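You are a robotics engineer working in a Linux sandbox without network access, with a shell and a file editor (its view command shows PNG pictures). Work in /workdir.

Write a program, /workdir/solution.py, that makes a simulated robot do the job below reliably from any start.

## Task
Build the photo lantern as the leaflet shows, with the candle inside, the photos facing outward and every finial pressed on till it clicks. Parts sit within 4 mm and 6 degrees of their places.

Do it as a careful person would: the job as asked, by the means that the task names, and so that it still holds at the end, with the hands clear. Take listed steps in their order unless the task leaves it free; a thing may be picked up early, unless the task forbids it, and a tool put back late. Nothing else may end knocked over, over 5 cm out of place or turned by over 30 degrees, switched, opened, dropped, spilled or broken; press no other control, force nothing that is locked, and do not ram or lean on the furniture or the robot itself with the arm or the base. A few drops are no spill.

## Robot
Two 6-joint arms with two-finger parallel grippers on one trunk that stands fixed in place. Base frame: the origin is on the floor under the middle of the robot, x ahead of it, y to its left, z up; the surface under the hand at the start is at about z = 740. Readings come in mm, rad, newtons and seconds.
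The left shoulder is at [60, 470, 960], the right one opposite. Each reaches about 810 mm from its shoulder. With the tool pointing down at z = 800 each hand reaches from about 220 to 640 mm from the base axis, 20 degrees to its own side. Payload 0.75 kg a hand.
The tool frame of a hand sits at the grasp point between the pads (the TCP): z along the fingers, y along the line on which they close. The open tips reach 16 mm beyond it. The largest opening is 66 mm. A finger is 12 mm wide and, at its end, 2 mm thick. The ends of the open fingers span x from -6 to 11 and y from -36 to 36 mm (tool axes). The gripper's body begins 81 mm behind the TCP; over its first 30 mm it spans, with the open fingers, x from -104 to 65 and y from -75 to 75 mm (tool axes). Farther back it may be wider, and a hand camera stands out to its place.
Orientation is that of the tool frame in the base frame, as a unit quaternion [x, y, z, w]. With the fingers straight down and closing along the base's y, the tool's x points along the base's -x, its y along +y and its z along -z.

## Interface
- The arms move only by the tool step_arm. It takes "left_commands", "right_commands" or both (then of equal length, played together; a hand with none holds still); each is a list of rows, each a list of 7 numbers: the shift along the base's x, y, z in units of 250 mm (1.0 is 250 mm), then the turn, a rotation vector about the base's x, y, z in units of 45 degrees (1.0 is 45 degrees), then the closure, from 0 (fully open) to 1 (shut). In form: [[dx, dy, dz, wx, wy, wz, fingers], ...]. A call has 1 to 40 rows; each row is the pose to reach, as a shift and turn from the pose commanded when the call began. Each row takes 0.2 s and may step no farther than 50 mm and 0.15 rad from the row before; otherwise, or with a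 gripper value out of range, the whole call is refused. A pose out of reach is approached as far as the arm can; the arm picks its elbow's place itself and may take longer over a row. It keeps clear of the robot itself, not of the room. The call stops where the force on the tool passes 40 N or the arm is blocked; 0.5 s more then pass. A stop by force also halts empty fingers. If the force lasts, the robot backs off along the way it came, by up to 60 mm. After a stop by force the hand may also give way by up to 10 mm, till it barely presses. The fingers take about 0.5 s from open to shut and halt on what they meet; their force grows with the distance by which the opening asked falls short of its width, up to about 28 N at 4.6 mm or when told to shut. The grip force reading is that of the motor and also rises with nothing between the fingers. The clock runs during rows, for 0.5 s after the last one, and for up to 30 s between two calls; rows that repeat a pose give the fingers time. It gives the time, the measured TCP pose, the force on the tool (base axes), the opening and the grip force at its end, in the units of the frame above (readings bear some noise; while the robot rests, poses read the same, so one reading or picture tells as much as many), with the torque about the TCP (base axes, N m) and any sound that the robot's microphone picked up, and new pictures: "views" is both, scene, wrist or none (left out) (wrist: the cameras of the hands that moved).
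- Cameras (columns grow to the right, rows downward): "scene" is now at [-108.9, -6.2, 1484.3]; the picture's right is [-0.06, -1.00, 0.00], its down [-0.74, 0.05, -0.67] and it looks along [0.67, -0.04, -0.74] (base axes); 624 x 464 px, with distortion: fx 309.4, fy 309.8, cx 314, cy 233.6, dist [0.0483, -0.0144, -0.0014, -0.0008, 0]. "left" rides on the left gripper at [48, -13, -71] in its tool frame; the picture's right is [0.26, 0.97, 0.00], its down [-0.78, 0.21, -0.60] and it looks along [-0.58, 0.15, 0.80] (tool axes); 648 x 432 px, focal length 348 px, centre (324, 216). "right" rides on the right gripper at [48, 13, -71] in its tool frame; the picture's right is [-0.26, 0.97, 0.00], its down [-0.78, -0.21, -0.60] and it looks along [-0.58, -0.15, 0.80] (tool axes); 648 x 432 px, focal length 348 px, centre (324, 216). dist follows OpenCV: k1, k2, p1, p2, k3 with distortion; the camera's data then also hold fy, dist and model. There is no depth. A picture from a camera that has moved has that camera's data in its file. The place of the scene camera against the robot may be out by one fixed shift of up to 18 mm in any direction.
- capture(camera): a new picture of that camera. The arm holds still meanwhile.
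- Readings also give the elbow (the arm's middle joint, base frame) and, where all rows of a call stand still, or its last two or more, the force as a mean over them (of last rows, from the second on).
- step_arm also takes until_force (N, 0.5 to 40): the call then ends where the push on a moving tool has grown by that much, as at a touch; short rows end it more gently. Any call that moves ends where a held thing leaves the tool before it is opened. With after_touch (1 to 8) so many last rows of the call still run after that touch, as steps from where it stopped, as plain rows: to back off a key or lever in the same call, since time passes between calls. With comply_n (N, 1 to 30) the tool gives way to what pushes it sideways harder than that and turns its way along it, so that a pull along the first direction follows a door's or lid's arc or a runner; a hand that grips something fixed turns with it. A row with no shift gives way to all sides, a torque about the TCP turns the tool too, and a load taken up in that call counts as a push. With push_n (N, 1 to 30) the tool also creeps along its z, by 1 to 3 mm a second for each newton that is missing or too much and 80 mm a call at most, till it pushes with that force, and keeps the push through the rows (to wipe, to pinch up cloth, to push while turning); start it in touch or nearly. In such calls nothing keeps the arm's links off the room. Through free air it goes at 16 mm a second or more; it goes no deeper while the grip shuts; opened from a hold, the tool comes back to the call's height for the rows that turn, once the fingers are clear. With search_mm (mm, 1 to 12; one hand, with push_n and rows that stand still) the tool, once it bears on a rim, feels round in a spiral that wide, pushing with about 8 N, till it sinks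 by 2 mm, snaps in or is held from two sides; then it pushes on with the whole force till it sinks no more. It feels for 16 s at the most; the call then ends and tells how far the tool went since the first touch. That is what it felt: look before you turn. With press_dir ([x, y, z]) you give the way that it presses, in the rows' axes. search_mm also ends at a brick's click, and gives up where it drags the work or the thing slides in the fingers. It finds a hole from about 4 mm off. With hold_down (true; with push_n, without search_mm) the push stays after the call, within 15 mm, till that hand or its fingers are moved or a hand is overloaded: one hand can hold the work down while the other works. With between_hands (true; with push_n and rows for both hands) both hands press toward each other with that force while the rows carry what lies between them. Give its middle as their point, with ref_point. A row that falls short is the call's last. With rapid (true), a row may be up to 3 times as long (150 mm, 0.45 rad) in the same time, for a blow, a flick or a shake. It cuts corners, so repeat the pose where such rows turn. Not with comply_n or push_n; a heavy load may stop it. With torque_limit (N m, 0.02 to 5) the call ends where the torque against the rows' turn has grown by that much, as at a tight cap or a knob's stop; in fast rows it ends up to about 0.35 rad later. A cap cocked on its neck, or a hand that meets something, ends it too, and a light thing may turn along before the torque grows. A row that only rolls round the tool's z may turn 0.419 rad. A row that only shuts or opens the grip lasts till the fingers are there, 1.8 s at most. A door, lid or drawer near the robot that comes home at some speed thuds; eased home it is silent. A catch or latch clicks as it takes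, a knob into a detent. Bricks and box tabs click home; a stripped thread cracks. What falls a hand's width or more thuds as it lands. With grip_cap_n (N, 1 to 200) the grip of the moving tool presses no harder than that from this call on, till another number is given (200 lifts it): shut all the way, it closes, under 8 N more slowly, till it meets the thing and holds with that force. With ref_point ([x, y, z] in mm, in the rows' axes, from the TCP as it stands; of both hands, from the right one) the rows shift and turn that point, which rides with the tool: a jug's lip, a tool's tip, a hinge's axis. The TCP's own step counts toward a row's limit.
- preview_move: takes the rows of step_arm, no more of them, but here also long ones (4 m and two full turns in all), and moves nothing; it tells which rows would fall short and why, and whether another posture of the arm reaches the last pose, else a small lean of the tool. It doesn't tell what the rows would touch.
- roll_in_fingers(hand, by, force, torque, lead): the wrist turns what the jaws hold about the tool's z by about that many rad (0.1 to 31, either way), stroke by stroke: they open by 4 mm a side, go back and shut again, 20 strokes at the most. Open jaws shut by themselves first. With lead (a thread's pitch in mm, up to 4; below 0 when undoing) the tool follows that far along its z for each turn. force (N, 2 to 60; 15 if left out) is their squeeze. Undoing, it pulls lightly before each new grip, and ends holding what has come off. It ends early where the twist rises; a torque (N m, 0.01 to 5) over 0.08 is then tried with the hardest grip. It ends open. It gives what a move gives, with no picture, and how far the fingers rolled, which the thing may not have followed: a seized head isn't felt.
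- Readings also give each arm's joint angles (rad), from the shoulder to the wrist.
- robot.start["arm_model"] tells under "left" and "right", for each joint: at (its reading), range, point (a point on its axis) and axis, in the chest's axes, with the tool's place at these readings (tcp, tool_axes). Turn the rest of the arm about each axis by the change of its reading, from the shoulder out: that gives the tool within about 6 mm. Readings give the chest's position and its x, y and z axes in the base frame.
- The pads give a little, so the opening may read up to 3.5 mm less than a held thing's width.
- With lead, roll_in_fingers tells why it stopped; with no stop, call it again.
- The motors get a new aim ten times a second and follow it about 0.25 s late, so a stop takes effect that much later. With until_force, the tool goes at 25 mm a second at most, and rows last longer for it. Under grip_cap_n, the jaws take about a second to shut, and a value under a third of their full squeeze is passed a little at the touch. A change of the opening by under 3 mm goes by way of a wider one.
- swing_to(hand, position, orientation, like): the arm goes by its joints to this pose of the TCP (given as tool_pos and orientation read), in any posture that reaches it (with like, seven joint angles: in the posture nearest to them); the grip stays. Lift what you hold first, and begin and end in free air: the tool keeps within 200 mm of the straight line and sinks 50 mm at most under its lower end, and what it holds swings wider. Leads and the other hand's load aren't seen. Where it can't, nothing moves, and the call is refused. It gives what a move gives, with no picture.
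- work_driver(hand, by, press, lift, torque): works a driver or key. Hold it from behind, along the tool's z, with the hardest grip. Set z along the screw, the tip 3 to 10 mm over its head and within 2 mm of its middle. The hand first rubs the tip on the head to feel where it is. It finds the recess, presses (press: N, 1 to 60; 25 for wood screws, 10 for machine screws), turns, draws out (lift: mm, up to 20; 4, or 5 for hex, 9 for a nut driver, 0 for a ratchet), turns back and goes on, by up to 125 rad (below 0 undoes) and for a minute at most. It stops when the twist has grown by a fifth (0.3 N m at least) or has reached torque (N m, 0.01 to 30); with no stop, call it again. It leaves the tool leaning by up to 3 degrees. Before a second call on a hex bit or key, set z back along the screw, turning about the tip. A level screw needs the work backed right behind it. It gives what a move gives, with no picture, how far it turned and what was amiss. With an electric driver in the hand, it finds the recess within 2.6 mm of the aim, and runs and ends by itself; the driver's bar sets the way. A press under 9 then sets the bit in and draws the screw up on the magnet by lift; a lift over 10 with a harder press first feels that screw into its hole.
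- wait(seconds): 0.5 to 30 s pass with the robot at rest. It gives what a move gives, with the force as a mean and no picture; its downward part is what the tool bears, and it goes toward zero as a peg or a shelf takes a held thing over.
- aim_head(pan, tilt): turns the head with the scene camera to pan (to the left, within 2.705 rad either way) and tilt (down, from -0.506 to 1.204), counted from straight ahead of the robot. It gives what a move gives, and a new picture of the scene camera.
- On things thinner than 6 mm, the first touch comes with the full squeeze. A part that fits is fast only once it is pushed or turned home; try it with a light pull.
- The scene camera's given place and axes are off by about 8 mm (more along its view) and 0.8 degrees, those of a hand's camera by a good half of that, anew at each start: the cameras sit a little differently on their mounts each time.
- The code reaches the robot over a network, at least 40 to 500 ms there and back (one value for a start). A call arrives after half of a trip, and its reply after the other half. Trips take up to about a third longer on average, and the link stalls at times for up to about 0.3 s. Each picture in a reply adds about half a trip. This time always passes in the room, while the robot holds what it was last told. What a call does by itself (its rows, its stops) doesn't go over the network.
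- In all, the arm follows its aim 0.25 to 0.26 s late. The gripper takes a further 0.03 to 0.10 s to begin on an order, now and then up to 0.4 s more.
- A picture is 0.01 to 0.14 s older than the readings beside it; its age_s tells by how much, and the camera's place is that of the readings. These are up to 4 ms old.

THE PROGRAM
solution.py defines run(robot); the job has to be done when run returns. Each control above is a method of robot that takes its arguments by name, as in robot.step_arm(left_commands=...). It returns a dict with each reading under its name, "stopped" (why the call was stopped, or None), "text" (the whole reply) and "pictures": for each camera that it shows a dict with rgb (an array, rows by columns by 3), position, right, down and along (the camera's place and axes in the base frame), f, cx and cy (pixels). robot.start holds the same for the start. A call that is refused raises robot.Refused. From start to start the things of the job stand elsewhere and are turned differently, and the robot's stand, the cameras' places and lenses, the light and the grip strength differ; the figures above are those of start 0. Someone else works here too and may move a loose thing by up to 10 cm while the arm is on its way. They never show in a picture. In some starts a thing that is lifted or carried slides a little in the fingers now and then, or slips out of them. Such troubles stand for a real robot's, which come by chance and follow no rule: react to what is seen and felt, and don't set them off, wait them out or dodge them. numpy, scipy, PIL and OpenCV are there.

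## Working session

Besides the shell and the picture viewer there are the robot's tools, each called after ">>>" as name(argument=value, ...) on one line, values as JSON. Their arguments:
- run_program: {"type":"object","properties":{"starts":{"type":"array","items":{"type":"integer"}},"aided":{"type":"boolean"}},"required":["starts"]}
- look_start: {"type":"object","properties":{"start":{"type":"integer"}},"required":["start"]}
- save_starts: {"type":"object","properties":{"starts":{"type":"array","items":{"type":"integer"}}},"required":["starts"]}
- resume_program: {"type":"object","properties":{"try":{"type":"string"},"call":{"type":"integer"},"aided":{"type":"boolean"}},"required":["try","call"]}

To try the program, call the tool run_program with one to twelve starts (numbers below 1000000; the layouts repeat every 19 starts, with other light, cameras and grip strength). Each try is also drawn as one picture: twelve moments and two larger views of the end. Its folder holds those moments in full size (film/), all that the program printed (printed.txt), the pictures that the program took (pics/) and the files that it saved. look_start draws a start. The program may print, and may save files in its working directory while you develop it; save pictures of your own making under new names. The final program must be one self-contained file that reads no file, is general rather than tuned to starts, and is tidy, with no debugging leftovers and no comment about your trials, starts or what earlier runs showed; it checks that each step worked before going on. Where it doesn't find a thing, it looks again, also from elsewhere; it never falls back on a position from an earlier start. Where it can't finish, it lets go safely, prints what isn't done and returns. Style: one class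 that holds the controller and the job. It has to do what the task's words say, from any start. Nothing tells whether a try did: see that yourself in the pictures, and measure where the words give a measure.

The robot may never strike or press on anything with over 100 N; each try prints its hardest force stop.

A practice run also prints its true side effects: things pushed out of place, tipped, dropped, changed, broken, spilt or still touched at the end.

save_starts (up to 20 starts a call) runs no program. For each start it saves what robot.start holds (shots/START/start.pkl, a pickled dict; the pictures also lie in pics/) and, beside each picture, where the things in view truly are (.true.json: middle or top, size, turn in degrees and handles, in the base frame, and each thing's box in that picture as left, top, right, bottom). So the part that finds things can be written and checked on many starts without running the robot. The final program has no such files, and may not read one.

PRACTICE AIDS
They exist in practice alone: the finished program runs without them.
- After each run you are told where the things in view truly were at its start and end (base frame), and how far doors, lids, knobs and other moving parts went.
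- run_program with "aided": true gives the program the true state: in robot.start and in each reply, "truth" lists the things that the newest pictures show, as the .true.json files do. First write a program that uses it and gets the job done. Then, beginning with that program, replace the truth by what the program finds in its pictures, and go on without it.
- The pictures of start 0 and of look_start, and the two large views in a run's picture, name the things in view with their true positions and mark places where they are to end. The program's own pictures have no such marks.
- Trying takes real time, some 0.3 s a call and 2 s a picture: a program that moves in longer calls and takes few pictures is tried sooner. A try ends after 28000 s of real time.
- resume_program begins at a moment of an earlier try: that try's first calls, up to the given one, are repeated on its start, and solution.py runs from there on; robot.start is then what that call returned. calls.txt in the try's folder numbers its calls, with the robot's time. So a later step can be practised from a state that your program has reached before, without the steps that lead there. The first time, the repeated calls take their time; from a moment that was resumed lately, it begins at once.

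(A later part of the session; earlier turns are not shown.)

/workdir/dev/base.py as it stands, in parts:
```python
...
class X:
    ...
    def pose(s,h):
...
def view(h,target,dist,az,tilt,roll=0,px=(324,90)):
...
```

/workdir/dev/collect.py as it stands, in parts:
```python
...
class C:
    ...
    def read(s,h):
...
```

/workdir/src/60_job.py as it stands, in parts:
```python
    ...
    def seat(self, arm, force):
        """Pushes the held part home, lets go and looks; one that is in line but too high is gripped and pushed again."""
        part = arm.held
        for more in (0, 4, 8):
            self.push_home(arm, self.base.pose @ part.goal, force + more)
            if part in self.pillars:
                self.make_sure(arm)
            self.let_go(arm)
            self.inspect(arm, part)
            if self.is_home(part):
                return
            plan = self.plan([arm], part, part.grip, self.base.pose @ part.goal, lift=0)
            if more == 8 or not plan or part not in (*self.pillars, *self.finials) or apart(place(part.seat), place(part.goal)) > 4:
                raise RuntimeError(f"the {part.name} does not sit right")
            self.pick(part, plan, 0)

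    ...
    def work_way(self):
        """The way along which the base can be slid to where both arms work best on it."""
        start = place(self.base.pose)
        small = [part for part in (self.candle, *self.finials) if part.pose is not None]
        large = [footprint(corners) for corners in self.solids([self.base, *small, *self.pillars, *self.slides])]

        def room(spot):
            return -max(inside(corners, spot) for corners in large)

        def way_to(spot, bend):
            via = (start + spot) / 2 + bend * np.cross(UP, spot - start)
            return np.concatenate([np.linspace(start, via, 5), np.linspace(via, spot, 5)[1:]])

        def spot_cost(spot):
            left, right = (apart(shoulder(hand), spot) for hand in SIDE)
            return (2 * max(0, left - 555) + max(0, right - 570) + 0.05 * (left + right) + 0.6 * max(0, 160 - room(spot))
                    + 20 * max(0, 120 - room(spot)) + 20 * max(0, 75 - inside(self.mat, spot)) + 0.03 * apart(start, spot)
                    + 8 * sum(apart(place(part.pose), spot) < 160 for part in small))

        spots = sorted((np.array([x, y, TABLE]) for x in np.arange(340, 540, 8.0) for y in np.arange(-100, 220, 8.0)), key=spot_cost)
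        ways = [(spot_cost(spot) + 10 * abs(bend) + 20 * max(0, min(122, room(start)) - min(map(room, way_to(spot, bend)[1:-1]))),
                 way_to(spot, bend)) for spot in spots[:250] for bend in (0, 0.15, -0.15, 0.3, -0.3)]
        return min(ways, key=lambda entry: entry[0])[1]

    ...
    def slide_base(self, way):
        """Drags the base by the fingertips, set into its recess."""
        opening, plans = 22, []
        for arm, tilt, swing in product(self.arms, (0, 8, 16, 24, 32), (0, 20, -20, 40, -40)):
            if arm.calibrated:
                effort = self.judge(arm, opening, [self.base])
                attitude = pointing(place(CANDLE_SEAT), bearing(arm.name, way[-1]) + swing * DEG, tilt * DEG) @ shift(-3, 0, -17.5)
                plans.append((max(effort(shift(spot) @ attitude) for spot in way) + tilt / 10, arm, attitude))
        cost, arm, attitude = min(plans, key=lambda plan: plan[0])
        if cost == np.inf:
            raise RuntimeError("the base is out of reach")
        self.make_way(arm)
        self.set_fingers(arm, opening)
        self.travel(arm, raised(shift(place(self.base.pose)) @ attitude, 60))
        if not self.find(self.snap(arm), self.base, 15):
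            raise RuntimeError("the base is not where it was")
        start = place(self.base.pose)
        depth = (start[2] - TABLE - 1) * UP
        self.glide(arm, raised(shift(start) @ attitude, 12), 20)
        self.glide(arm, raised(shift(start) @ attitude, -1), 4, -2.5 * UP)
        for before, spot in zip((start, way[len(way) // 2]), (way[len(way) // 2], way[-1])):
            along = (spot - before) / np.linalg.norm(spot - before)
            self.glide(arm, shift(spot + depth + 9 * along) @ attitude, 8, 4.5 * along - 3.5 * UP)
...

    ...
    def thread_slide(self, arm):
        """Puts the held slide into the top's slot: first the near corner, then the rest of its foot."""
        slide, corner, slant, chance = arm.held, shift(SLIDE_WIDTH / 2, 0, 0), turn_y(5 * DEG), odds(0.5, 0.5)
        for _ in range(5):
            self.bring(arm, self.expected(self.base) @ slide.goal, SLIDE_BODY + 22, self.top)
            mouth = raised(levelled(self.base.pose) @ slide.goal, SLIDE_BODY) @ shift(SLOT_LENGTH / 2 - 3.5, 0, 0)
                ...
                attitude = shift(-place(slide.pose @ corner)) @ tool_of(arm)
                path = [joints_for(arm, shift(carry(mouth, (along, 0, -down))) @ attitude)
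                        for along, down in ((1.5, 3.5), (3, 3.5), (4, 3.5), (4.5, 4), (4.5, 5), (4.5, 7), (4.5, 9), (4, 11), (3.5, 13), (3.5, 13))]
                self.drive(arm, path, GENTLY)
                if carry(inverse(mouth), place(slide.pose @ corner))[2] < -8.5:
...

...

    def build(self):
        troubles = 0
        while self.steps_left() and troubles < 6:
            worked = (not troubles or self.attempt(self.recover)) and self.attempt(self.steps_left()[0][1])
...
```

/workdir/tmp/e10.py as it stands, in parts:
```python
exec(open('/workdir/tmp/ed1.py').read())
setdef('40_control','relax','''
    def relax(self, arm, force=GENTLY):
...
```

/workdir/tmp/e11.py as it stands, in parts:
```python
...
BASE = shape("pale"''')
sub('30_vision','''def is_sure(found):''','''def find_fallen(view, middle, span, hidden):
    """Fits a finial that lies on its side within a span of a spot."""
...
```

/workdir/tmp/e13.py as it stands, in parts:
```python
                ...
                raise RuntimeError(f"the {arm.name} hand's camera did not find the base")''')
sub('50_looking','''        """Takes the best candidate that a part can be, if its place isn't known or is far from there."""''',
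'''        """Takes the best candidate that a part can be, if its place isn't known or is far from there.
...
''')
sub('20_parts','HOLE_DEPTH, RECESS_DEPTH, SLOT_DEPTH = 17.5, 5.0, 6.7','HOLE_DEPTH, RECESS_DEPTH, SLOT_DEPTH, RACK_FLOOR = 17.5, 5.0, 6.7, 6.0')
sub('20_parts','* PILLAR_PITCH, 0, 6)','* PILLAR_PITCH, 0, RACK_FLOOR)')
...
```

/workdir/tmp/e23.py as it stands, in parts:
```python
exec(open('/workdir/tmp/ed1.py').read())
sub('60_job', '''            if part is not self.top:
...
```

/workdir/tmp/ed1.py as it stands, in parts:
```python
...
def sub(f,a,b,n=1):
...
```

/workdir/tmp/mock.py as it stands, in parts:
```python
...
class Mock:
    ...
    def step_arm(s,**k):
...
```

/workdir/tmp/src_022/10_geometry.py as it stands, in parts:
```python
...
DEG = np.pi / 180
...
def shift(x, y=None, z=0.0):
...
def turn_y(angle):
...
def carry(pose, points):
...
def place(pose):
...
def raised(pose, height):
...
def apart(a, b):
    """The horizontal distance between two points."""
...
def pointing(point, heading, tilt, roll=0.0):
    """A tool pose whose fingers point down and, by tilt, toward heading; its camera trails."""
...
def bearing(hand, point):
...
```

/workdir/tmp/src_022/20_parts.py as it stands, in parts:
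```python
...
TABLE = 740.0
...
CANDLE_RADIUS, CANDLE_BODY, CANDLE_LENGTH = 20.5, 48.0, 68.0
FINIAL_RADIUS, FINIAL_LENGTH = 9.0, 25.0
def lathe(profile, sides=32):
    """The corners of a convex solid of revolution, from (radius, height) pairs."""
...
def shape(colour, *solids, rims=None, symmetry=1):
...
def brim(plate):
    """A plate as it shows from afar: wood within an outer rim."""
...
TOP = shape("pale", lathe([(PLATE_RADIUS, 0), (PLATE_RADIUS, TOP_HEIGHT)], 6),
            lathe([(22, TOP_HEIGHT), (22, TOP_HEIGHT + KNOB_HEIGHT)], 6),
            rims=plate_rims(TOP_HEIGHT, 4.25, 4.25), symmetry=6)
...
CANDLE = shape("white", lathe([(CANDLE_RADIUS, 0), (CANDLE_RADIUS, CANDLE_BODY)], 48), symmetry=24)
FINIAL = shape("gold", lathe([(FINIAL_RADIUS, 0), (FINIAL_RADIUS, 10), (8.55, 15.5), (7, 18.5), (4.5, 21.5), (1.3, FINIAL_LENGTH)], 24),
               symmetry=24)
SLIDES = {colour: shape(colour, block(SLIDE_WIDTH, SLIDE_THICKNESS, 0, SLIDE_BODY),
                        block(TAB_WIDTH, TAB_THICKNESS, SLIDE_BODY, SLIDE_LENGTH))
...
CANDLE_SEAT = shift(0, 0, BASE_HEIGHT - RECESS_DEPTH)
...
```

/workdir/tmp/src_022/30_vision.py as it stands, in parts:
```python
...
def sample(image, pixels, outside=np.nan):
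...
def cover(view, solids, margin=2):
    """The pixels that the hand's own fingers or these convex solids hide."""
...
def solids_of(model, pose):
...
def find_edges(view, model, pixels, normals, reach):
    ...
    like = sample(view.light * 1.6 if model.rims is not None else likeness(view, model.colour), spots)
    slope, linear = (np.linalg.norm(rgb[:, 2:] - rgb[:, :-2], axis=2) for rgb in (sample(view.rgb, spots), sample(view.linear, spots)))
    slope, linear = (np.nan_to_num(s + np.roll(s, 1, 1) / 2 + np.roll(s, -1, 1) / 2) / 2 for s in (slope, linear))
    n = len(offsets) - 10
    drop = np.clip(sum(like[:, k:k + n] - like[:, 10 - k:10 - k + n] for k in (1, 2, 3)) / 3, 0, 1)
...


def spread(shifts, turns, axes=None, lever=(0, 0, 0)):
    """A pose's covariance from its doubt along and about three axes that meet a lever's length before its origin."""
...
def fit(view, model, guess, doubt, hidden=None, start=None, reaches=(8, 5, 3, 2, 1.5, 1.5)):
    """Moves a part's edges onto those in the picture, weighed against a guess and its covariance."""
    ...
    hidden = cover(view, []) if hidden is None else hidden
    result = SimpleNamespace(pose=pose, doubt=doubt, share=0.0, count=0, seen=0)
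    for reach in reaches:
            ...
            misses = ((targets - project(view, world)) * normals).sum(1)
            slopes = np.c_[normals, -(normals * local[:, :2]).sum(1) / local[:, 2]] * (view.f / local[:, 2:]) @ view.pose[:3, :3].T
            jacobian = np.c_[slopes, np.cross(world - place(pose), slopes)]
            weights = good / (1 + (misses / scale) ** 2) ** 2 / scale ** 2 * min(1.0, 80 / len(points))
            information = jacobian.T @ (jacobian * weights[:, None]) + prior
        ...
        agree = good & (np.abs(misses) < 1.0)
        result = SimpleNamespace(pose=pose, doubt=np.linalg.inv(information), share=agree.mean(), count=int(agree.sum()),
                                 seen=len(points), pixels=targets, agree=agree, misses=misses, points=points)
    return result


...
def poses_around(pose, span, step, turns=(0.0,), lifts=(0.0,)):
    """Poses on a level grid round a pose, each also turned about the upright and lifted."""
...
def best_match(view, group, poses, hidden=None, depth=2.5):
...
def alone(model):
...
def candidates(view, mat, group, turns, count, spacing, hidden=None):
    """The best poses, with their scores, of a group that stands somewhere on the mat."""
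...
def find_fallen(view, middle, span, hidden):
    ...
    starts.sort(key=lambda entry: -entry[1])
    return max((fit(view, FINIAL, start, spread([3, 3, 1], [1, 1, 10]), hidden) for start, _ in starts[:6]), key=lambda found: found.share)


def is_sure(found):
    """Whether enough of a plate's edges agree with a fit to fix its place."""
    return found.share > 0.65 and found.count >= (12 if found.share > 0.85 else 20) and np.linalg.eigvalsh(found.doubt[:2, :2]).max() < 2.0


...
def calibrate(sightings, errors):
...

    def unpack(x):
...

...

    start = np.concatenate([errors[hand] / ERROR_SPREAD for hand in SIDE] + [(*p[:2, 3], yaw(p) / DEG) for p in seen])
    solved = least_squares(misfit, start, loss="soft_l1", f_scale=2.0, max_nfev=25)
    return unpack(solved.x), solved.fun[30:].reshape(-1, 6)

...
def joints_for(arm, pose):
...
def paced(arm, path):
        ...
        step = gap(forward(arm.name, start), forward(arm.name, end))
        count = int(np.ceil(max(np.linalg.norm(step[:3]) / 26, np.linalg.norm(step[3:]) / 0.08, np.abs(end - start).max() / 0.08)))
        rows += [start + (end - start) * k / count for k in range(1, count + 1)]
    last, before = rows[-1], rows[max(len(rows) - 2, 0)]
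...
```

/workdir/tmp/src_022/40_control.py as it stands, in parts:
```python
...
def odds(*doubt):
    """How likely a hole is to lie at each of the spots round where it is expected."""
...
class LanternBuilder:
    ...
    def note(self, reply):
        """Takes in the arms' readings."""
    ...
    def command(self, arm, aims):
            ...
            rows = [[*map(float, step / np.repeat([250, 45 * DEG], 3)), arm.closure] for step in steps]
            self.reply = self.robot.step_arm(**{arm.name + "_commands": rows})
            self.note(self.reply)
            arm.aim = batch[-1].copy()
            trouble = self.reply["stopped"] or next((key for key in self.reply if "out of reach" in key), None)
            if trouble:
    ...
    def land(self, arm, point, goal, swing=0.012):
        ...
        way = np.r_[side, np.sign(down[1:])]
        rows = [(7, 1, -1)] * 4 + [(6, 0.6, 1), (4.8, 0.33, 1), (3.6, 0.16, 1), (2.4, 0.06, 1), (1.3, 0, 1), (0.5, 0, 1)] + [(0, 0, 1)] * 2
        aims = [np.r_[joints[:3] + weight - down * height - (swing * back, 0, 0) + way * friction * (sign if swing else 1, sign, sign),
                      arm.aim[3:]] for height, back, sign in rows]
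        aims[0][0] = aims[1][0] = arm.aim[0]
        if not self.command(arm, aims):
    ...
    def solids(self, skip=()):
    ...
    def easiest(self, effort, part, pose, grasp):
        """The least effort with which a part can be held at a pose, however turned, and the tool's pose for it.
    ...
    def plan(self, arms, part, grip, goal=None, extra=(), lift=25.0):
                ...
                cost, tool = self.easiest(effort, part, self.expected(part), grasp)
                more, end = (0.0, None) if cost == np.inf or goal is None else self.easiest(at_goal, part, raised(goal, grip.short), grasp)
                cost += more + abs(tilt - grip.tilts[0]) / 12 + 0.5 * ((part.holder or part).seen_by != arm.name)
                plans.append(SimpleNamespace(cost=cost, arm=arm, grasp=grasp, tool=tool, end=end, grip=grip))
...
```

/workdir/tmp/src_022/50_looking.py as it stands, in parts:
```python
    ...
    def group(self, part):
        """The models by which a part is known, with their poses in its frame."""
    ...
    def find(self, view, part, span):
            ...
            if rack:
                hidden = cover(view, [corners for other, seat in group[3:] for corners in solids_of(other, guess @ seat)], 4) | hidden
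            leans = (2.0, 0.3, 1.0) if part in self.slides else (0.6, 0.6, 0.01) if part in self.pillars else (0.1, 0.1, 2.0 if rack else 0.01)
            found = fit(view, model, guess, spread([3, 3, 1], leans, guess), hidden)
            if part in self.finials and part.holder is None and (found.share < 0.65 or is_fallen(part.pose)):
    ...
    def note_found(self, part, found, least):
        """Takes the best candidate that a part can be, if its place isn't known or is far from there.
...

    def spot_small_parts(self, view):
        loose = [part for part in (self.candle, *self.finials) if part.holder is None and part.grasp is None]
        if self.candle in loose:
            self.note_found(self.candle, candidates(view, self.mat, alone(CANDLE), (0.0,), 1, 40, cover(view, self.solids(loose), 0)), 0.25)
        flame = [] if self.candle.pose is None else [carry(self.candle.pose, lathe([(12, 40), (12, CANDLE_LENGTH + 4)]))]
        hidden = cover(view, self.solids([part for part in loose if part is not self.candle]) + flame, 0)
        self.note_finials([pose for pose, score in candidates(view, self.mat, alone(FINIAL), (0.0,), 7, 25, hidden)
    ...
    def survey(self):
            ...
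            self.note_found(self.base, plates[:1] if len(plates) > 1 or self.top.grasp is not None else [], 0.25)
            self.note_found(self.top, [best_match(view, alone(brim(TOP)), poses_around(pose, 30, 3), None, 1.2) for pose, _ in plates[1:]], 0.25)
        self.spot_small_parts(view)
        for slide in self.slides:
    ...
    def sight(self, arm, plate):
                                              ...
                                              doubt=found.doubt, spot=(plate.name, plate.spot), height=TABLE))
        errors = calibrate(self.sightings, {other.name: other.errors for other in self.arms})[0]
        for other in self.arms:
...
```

```bash
cd /workdir && cp -r src tmp/src_023a && cat > tmp/e24.py <<'EOF'
exec(open('/workdir/tmp/ed1.py').read())
sub('30_vision','share=0.0, count=0, seen=0)','share=0.0, count=0)')
sub('30_vision','''share=agree.mean(), count=int(agree.sum()),
                                 seen=len(points), pixels=targets, agree=agree, misses=misses, points=points)''','''share=agree.mean(), count=int(agree.sum()),
                                 points=points, agree=agree)''')
sub('30_vision','''    return unpack(solved.x), solved.fun[30:].reshape(-1, 6)''','''    return unpack(solved.x)''')
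sub('30_vision','''    solved = least_squares(misfit, start, loss="soft_l1", f_scale=2.0, max_nfev=25)
    return unpack(solved.x)''','''    return unpack(least_squares(misfit, start, loss="soft_l1", f_scale=2.0, max_nfev=25).x)''')
sub('50_looking','for other in self.arms})[0]','for other in self.arms})')
sub('40_control','''            self.reply = self.robot.step_arm(**{arm.name + "_commands": rows})
            self.note(self.reply)''','''            reply = self.robot.step_arm(**{arm.name + "_commands": rows})
            self.note(reply)''')
sub('40_control','''self.reply["stopped"] or next((key for key in self.reply if''','''reply["stopped"] or next((key for key in reply if''')
sub('30_vision','''    slope, linear = (np.linalg.norm(rgb[:, 2:] - rgb[:, :-2], axis=2) for rgb in (sample(view.rgb, spots), sample(view.linear, spots)))
    slope, linear = (np.nan_to_num(s + np.roll(s, 1, 1) / 2 + np.roll(s, -1, 1) / 2) / 2 for s in (slope, linear))
''','''    profiles = sample(view.rgb, spots), sample(view.linear, spots)
    steps = [np.linalg.norm(rgb[:, 2:] - rgb[:, :-2], axis=2) for rgb in profiles]
    slope, linear = (np.nan_to_num(s + np.roll(s, 1, 1) / 2 + np.roll(s, -1, 1) / 2) / 2 for s in steps)
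''')
sub('30_vision','''            slopes = np.c_[normals, -(normals * local[:, :2]).sum(1) / local[:, 2]] * (view.f / local[:, 2:]) @ view.pose[:3, :3].T
            jacobian = np.c_[slopes, np.cross(world - place(pose), slopes)]
''','''            across = np.c_[normals, -(normals * local[:, :2]).sum(1) / local[:, 2]]
            pulls = across * (view.f / local[:, 2:]) @ view.pose[:3, :3].T
            jacobian = np.c_[pulls, np.cross(world - place(pose), pulls)]
''')
sub('30_vision','''    return max((fit(view, FINIAL, start, spread([3, 3, 1], [1, 1, 10]), hidden) for start, _ in starts[:6]), key=lambda found: found.share)
''','''    fits = [fit(view, FINIAL, start, spread([3, 3, 1], [1, 1, 10]), hidden) for start, _ in starts[:6]]
    return max(fits, key=lambda found: found.share)
''')
sub('30_vision','''    return found.share > 0.65 and found.count >= (12 if found.share > 0.85 else 20) and np.linalg.eigvalsh(found.doubt[:2, :2]).max() < 2.0
''','''    enough = found.share > 0.65 and found.count >= (12 if found.share > 0.85 else 20)
    return enough and np.linalg.eigvalsh(found.doubt[:2, :2]).max() < 2.0
''')
sub('30_vision','''        count = int(np.ceil(max(np.linalg.norm(step[:3]) / 26, np.linalg.norm(step[3:]) / 0.08, np.abs(end - start).max() / 0.08)))
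''','''        angle = max(np.linalg.norm(step[3:]), np.abs(end - start).max())
        count = int(np.ceil(max(np.linalg.norm(step[:3]) / 26, angle / 0.08)))
''')
sub('40_control','''        rows = [(7, 1, -1)] * 4 + [(6, 0.6, 1), (4.8, 0.33, 1), (3.6, 0.16, 1), (2.4, 0.06, 1), (1.3, 0, 1), (0.5, 0, 1)] + [(0, 0, 1)] * 2
        aims = [np.r_[joints[:3] + weight - down * height - (swing * back, 0, 0) + way * friction * (sign if swing else 1, sign, sign),
                      arm.aim[3:]] for height, back, sign in rows]
''','''        approach = [(6, 0.6), (4.8, 0.33), (3.6, 0.16), (2.4, 0.06), (1.3, 0), (0.5, 0), (0, 0), (0, 0)]
        aims = []
        for height, back, sign in [(7, 1, -1)] * 4 + [(*row, 1) for row in approach]:
            lead = way * friction * (sign if swing else 1, sign, sign)
            aims.append(np.r_[joints[:3] + weight - down * height - (swing * back, 0, 0) + lead, arm.aim[3:]])
''')
sub('40_control','''                more, end = (0.0, None) if cost == np.inf or goal is None else self.easiest(at_goal, part, raised(goal, grip.short), grasp)
''','''                more, end = 0.0, None
                if cost < np.inf and goal is not None:
                    more, end = self.easiest(at_goal, part, raised(goal, grip.short), grasp)
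''')
sub('50_looking','''                hidden = cover(view, [corners for other, seat in group[3:] for corners in solids_of(other, guess @ seat)], 4) | hidden
            leans = (2.0, 0.3, 1.0) if part in self.slides else (0.6, 0.6, 0.01) if part in self.pillars else (0.1, 0.1, 2.0 if rack else 0.01)
''','''                contents = [corners for other, seat in group[3:] for corners in solids_of(other, guess @ seat)]
                hidden = cover(view, contents, 4) | hidden
            leans = (0.1, 0.1, 2.0 if rack else 0.01)
            if part in (*self.slides, *self.pillars):
                leans = (2.0, 0.3, 1.0) if part in self.slides else (0.6, 0.6, 0.01)
''')
sub('50_looking','''    def spot_small_parts(self, view):
''','''    def spot_small_parts(self, view):
        """Notes where the candle and the finials that stand loose show in a view."""
''')
sub('50_looking','''            self.note_found(self.candle, candidates(view, self.mat, alone(CANDLE), (0.0,), 1, 40, cover(view, self.solids(loose), 0)), 0.25)
        flame = [] if self.candle.pose is None else [carry(self.candle.pose, lathe([(12, 40), (12, CANDLE_LENGTH + 4)]))]
''','''            hidden = cover(view, self.solids(loose), 0)
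            self.note_found(self.candle, candidates(view, self.mat, alone(CANDLE), (0.0,), 1, 40, hidden), 0.25)
        flame = [] if self.candle.pose is None else [carry(self.candle.pose, FLAME)]
''')
sub('20_parts','''FINIAL = shape("gold", lathe([(FINIAL_RADIUS, 0), (FINIAL_RADIUS, 10), (8.55, 15.5), (7, 18.5), (4.5, 21.5), (1.3, FINIAL_LENGTH)], 24),
               symmetry=24)
''','''FLAME = lathe([(12, 40), (12, CANDLE_LENGTH + 4)])
FINIAL = shape("gold", lathe([(FINIAL_RADIUS, 0), (FINIAL_RADIUS, 10), (8.55, 15.5), (7, 18.5), (4.5, 21.5),
                              (1.3, FINIAL_LENGTH)], 24), symmetry=24)
''')
sub('50_looking','''            self.note_found(self.top, [best_match(view, alone(brim(TOP)), poses_around(pose, 30, 3), None, 1.2) for pose, _ in plates[1:]], 0.25)
''','''            tops = [best_match(view, alone(brim(TOP)), poses_around(pose, 30, 3), None, 1.2) for pose, _ in plates[1:]]
            self.note_found(self.top, tops, 0.25)
''')
sub('60_job','''            if more == 8 or not plan or part not in (*self.pillars, *self.finials) or apart(place(part.seat), place(part.goal)) > 4:
''','''            in_line = apart(place(part.seat), place(part.goal)) <= 4
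            if more == 8 or not plan or not in_line or part not in (*self.pillars, *self.finials):
''')
sub('60_job','''        spots = sorted((np.array([x, y, TABLE]) for x in np.arange(340, 540, 8.0) for y in np.arange(-100, 220, 8.0)), key=spot_cost)
''','''        spots = [np.array([x, y, TABLE]) for x in np.arange(340, 540, 8.0) for y in np.arange(-100, 220, 8.0)]
        spots.sort(key=spot_cost)
''')
sub('60_job','''                attitude = pointing(place(CANDLE_SEAT), bearing(arm.name, way[-1]) + swing * DEG, tilt * DEG) @ shift(-3, 0, -17.5)
''','''                heading = bearing(arm.name, way[-1]) + swing * DEG
                attitude = pointing(place(CANDLE_SEAT), heading, tilt * DEG) @ shift(-3, 0, -17.5)
''')
sub('60_job','''                path = [joints_for(arm, shift(carry(mouth, (along, 0, -down))) @ attitude)
                        for along, down in ((1.5, 3.5), (3, 3.5), (4, 3.5), (4.5, 4), (4.5, 5), (4.5, 7), (4.5, 9), (4, 11), (3.5, 13), (3.5, 13))]
''','''                path = [joints_for(arm, shift(carry(mouth, (along, 0, -down))) @ attitude) for along, down in way_in]
''')
sub('60_job','''turn_y(5 * DEG), odds(0.5, 0.5)
''','''turn_y(5 * DEG), odds(0.5, 0.5)
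        way_in = (1.5, 3.5), (3, 3.5), (4, 3.5), (4.5, 4), (4.5, 5), (4.5, 7), (4.5, 9), (4, 11), (3.5, 13), (3.5, 13)
''')
sub('60_job','''    def build(self):
''','''    def build(self):
        """Does step after step, recovering from troubles; then clears the hands and tells what isn't done."""
''')
EOF
python3 tmp/e24.py && cat > tmp/wrap.py <<'EOF'
import tokenize,io,glob,ast
LIM=120
def src(): return ''.join(open(f).read() for f in sorted(glob.glob('/workdir/src/*.py')))
before=ast.dump(ast.parse(src()))
files=sorted(glob.glob('/workdir/src/*.py')); texts=[open(f).read() for f in files]
L=src().split('\n'); toks=list(tokenize.generate_tokens(io.StringIO(src()).readline))
stack=[]; cands={}; prev=None
for t in toks:
    r,c=t.start
    if stack and prev and prev.end[0]==r and t.type not in (tokenize.NL,tokenize.COMMENT):
        kind=None
        if prev.string==',' and t.string not in ')]}': kind=1
        elif t.type==tokenize.NAME and t.string in('for','if','and','or','else'): kind={'for':0,'if':0.5,'else':0.6}.get(t.string,0.7)
        elif t.string in('+','-','@','|') and prev.end[1]<c and prev.string not in ',([': kind=2
        if kind is not None: cands.setdefault(r,[]).append((len(stack),kind,c,stack[-1]))
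    if t.type==tokenize.OP and t.string in '([{': stack.append(t.end[1])
    elif t.type==tokenize.OP and t.string in ')]}': stack.pop()
    prev=t
out={}
for i,l in enumerate(L,1):
    if len(l)>LIM:
        ok=[(d,k,-c,ind) for d,k,c,ind in cands.get(i,[]) if len(l[:c].rstrip())<=LIM and ind+len(l)-c<=LIM and len(l)-c>8 and ind<70]
        if ok:
            d,k,c,ind=min(ok); c=-c; out[l]=l[:c].rstrip()+'\n'+' '*ind+l[c:]; print(out[l])
        else: print('MANUAL',l)
for f,t in zip(files,texts):
    open(f,'w').write('\n'.join(out.get(l,l) for l in t.split('\n')))
assert ast.dump(ast.parse(src()))==before
EOF
cp -r src tmp/src_023b; python3 tmp/wrap.py
```

```text
    return shift(*middle[:2],
                 TABLE + FINIAL_RADIUS) @ turn_z(heading) @ turn_y(np.pi / 2) @ shift(0, 0, -FINIAL_LENGTH / 2)
    mat = (2 * logs[..., 1] - logs[..., 0] - logs[..., 2] > 0.35) & (logs[..., 1] > logs[..., 0]
                                                                     + 0.15) & (rgb[..., 1] > 30)
        return points, normals * np.sign(((project(view, carry(pose, points + 0.1 * out))
                                           - here) * normals).sum(1))[:, None]
            pose = nudged(pose,
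                          np.linalg.solve(information, jacobian.T @ (weights * misses) + prior @ gap(pose, guess)))
        result = SimpleNamespace(pose=pose, doubt=np.linalg.inv(information), share=agree.mean(),
                                 count=int(agree.sum()),
            start = best_match(view, alone(brim(model)), poses_around(guess, 3 * sigma[0], 6, turns, [lift]),
                               hidden, 7)[0]
        found = max(found, fit(view, model, guess, doubt, hidden, start, reaches),
                    key=lambda found: found.share * found.count)
    return SimpleNamespace(width=width, opening=opening, height=height, reach=reach, tilts=tilts, spin=spin, drop=drop,
                           back=back,
SLIDE_GRIP = new_grip(8, 22, SLIDE_LENGTH - 6, 3, (18, 14, 22, 26, 30, 34, 38, 41, 44, 47, 50, 53), np.pi, drop=0.1,
                      short=12, rock=2.0)
        self.pillars = [new_part(f"pillar {k + 1}", PILLAR, self.pillar_rack, seat)
                        for k, seat in enumerate(PILLAR_PLACES)]
        self.slides = [new_part(f"slide {k + 1}", ANY_SLIDE, self.slide_rack, seat)
                       for k, seat in enumerate(SLIDE_PLACES)]
MANUAL         """Opens the fingers that a part has slipped from; it is taken to be where it came from, at its goal or on the table."""
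            aims.append(joints + weight + arm.way * friction
                        + (0 if force is None else strain(arm.name, joints, 12 * UP, force)))
MANUAL         """With the wrist still, brings a point of the tool to a goal from above and from one side; returns where it is."""
                    + 20 * max(0, 0.62 - q[2]) + 40 * max(0, q[1] - 1.17) + care * max(0, 1.2 - q[2])
                    + 0.8 * (headroom(wide, world) < 0.5))
            point = carry(part.pose,
                          (0, 0, part.model.solids[0][:, 2].max() * (1.0 if part.model.rims is not None else 0.5)))
            return [(part.model, np.eye(4))] * 3 + [(self.visible(other), other.seat)
                                                    for other in self.family(part)[1:]]
MANUAL         """The pixels in which other things may stand before a part, if it is at a pose with all that is joined to it."""
                  if other.pose is not None and other is not part and other is not part.holder
                  and (plate or other.holder is not part)]
        view.hidden = cover(view, [carry(tool, finger(arm.opening, side)) for side in (1, -1)], 2
                            if arm.calibrated else 15)
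        doubt = spread([2, 0.5, 2], [grip.rock if len(views) > 1 else 0.6, grip.swivel, 0.6], guess,
                       place(guess) - place(pads))
        starts = [pivot @ turn(tool[:3, 1] * angle) @ inverse(pivot) @ pillar.pose
                  for angle in np.arange(-5, 5.1, 0.2) * DEG]
        poses = [pose for pose, score in found
                 if score > least and all(apart(place(pose), place(rack.pose)) > 45 for rack in racks)
        self.note_found(self.leaflet,
                        candidates(view, self.mat, alone(LEAFLET), np.arange(-25, 26, 5) * DEG, 1, 60), 0.15)
                self.note_found(rack, candidates(view, self.mat, self.group(rack), np.arange(-135, -44, 6) * DEG, 3,
                                                 150), 0.11)
            plates = [entry
                      for entry in candidates(view, self.mat, alone(brim(BASE)), turns, 2, 150) if entry[1] > 0.25]
            plates.sort(key=lambda entry:
                        -(is_thick(view, entry[0]) if self.top.pose is None or self.top.grasp is not None
            same = [part
                    for part in self.finials if part.pose is not None and apart(place(part.pose), place(pose)) < 22]
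        poses = self.viewpoints(arm, part, near + np.array([0, 40, 80, 130]), (5, -8, 15, 25, 35),
                                (0, 25, -25, 50, -50))
MANUAL         """Sees how a part stands at its goal, from where the hand is or from elsewhere; returns by how much it is too high."""
                attitudes = [turn(level(k * SIXTH) * angle) @ guess for angle in leans
                             for k in range(6 if angle else 1)]
                    self.note_seat(part, found.pose, np.hypot(*miss[:2]) < 3 and miss[2] < 2.8
                                   and np.hypot(*miss[3:5]) < 4 * DEG)
        options, taken = [joints_for(arm, pose) for pose in poses], [s.joints
                                                                     for s in self.sightings if s.hand == arm.name]
        self.settle(plate, levelled(tool_of(arm) @ true_mount(arm.name, arm.errors) @ self.sightings[-1].plate, TABLE),
                    arm.name)
        self.glide(plan.arm, shift(lift * (UP if is_fallen(part.pose) else part.pose[:3, 2])) @ tool_of(plan.arm),
                   10, GENTLY)
            arm = plan.arm if plan else min(arms
                                            or self.arms, key=lambda arm: apart(shoulder(arm.name), place(part.pose)))
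MANUAL         """Moves the held part straight down to its goal, stirs it if it sticks, and presses till it clicks or up to a force."""
MANUAL         """Pushes the held part home, lets go and looks; one that is in line but too high is gripped and pushed again."""
        costs = [(2 * max(0, 75 + max(inside(corners, spot) for corners in solids))
                  + 4 * max(0, 35 - inside(self.mat, spot))
            handy = any(self.easiest(effort, part, shift(spot), grasp_of(grip, tilt))[0] < np.inf
                        for tilt in grip.tilts)
            return (2 * max(0, left - 555) + max(0, right - 570) + 0.05 * (left + right)
                    + 0.6 * max(0, 160 - room(spot))
                    + 20 * max(0, 120 - room(spot)) + 20 * max(0, 75 - inside(self.mat, spot))
                    + 0.03 * apart(start, spot)
        ways = [(spot_cost(spot) + 10 * abs(bend)
                 + 20 * max(0, min(122, room(start)) - min(map(room, way_to(spot, bend)[1:-1]))),
        return sorted((seat
                       for seat in seats if not any(part.goal is seat and self.is_home(part) for part in self.parts)),
        poses = self.viewpoints(self.left, self.base, (350, 380, 410), (25, 18, 32), (15, 0, 30, -15), (0,), 30,
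                                place(goal), [hand + 130 * UP])
        poses = [goal @ slot @ turn_y(swivel * DEG) @ shift(0, 0, lift) @ inverse(slot) for swivel in range(-6, 7)
                 for lift in range(10)]
MANUAL         """Lowers the threaded slide between the pillars till its foot is just over the base's slot; returns that pose."""
        doubt = spread([1.5, 0.5, 1.5], [slide.grip.rock / 2, 1.5, 0.5], slide.pose,
                       (slide.pose[2, 3] - self.top.pose[2, 3]) * UP)
            miss = carry(inverse(mouth),
                         self.land(arm, place(slide.grasp), place(mouth) + max(self.shortfall(arm), 1) * UP, 0))
        astray = [slide for slide in self.slides
                  if slide is arm.held or (slide.holder is self.base and not self.is_home(slide))]
        seat = astray[0].goal if astray else SLIDE_SEATS[(round((np.pi - self.first_heading) / SIXTH - 0.5)
                                                          + count) % 6]
MANUAL         """The effort, the finial and the free pin to go on with: the farthest pins come first, before others hem them in."""
            plans = [self.plan(self.arms, finial, FINIAL_GRIP, self.expected(self.base) @ seat, lift=35)
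                     for finial in loose]
```

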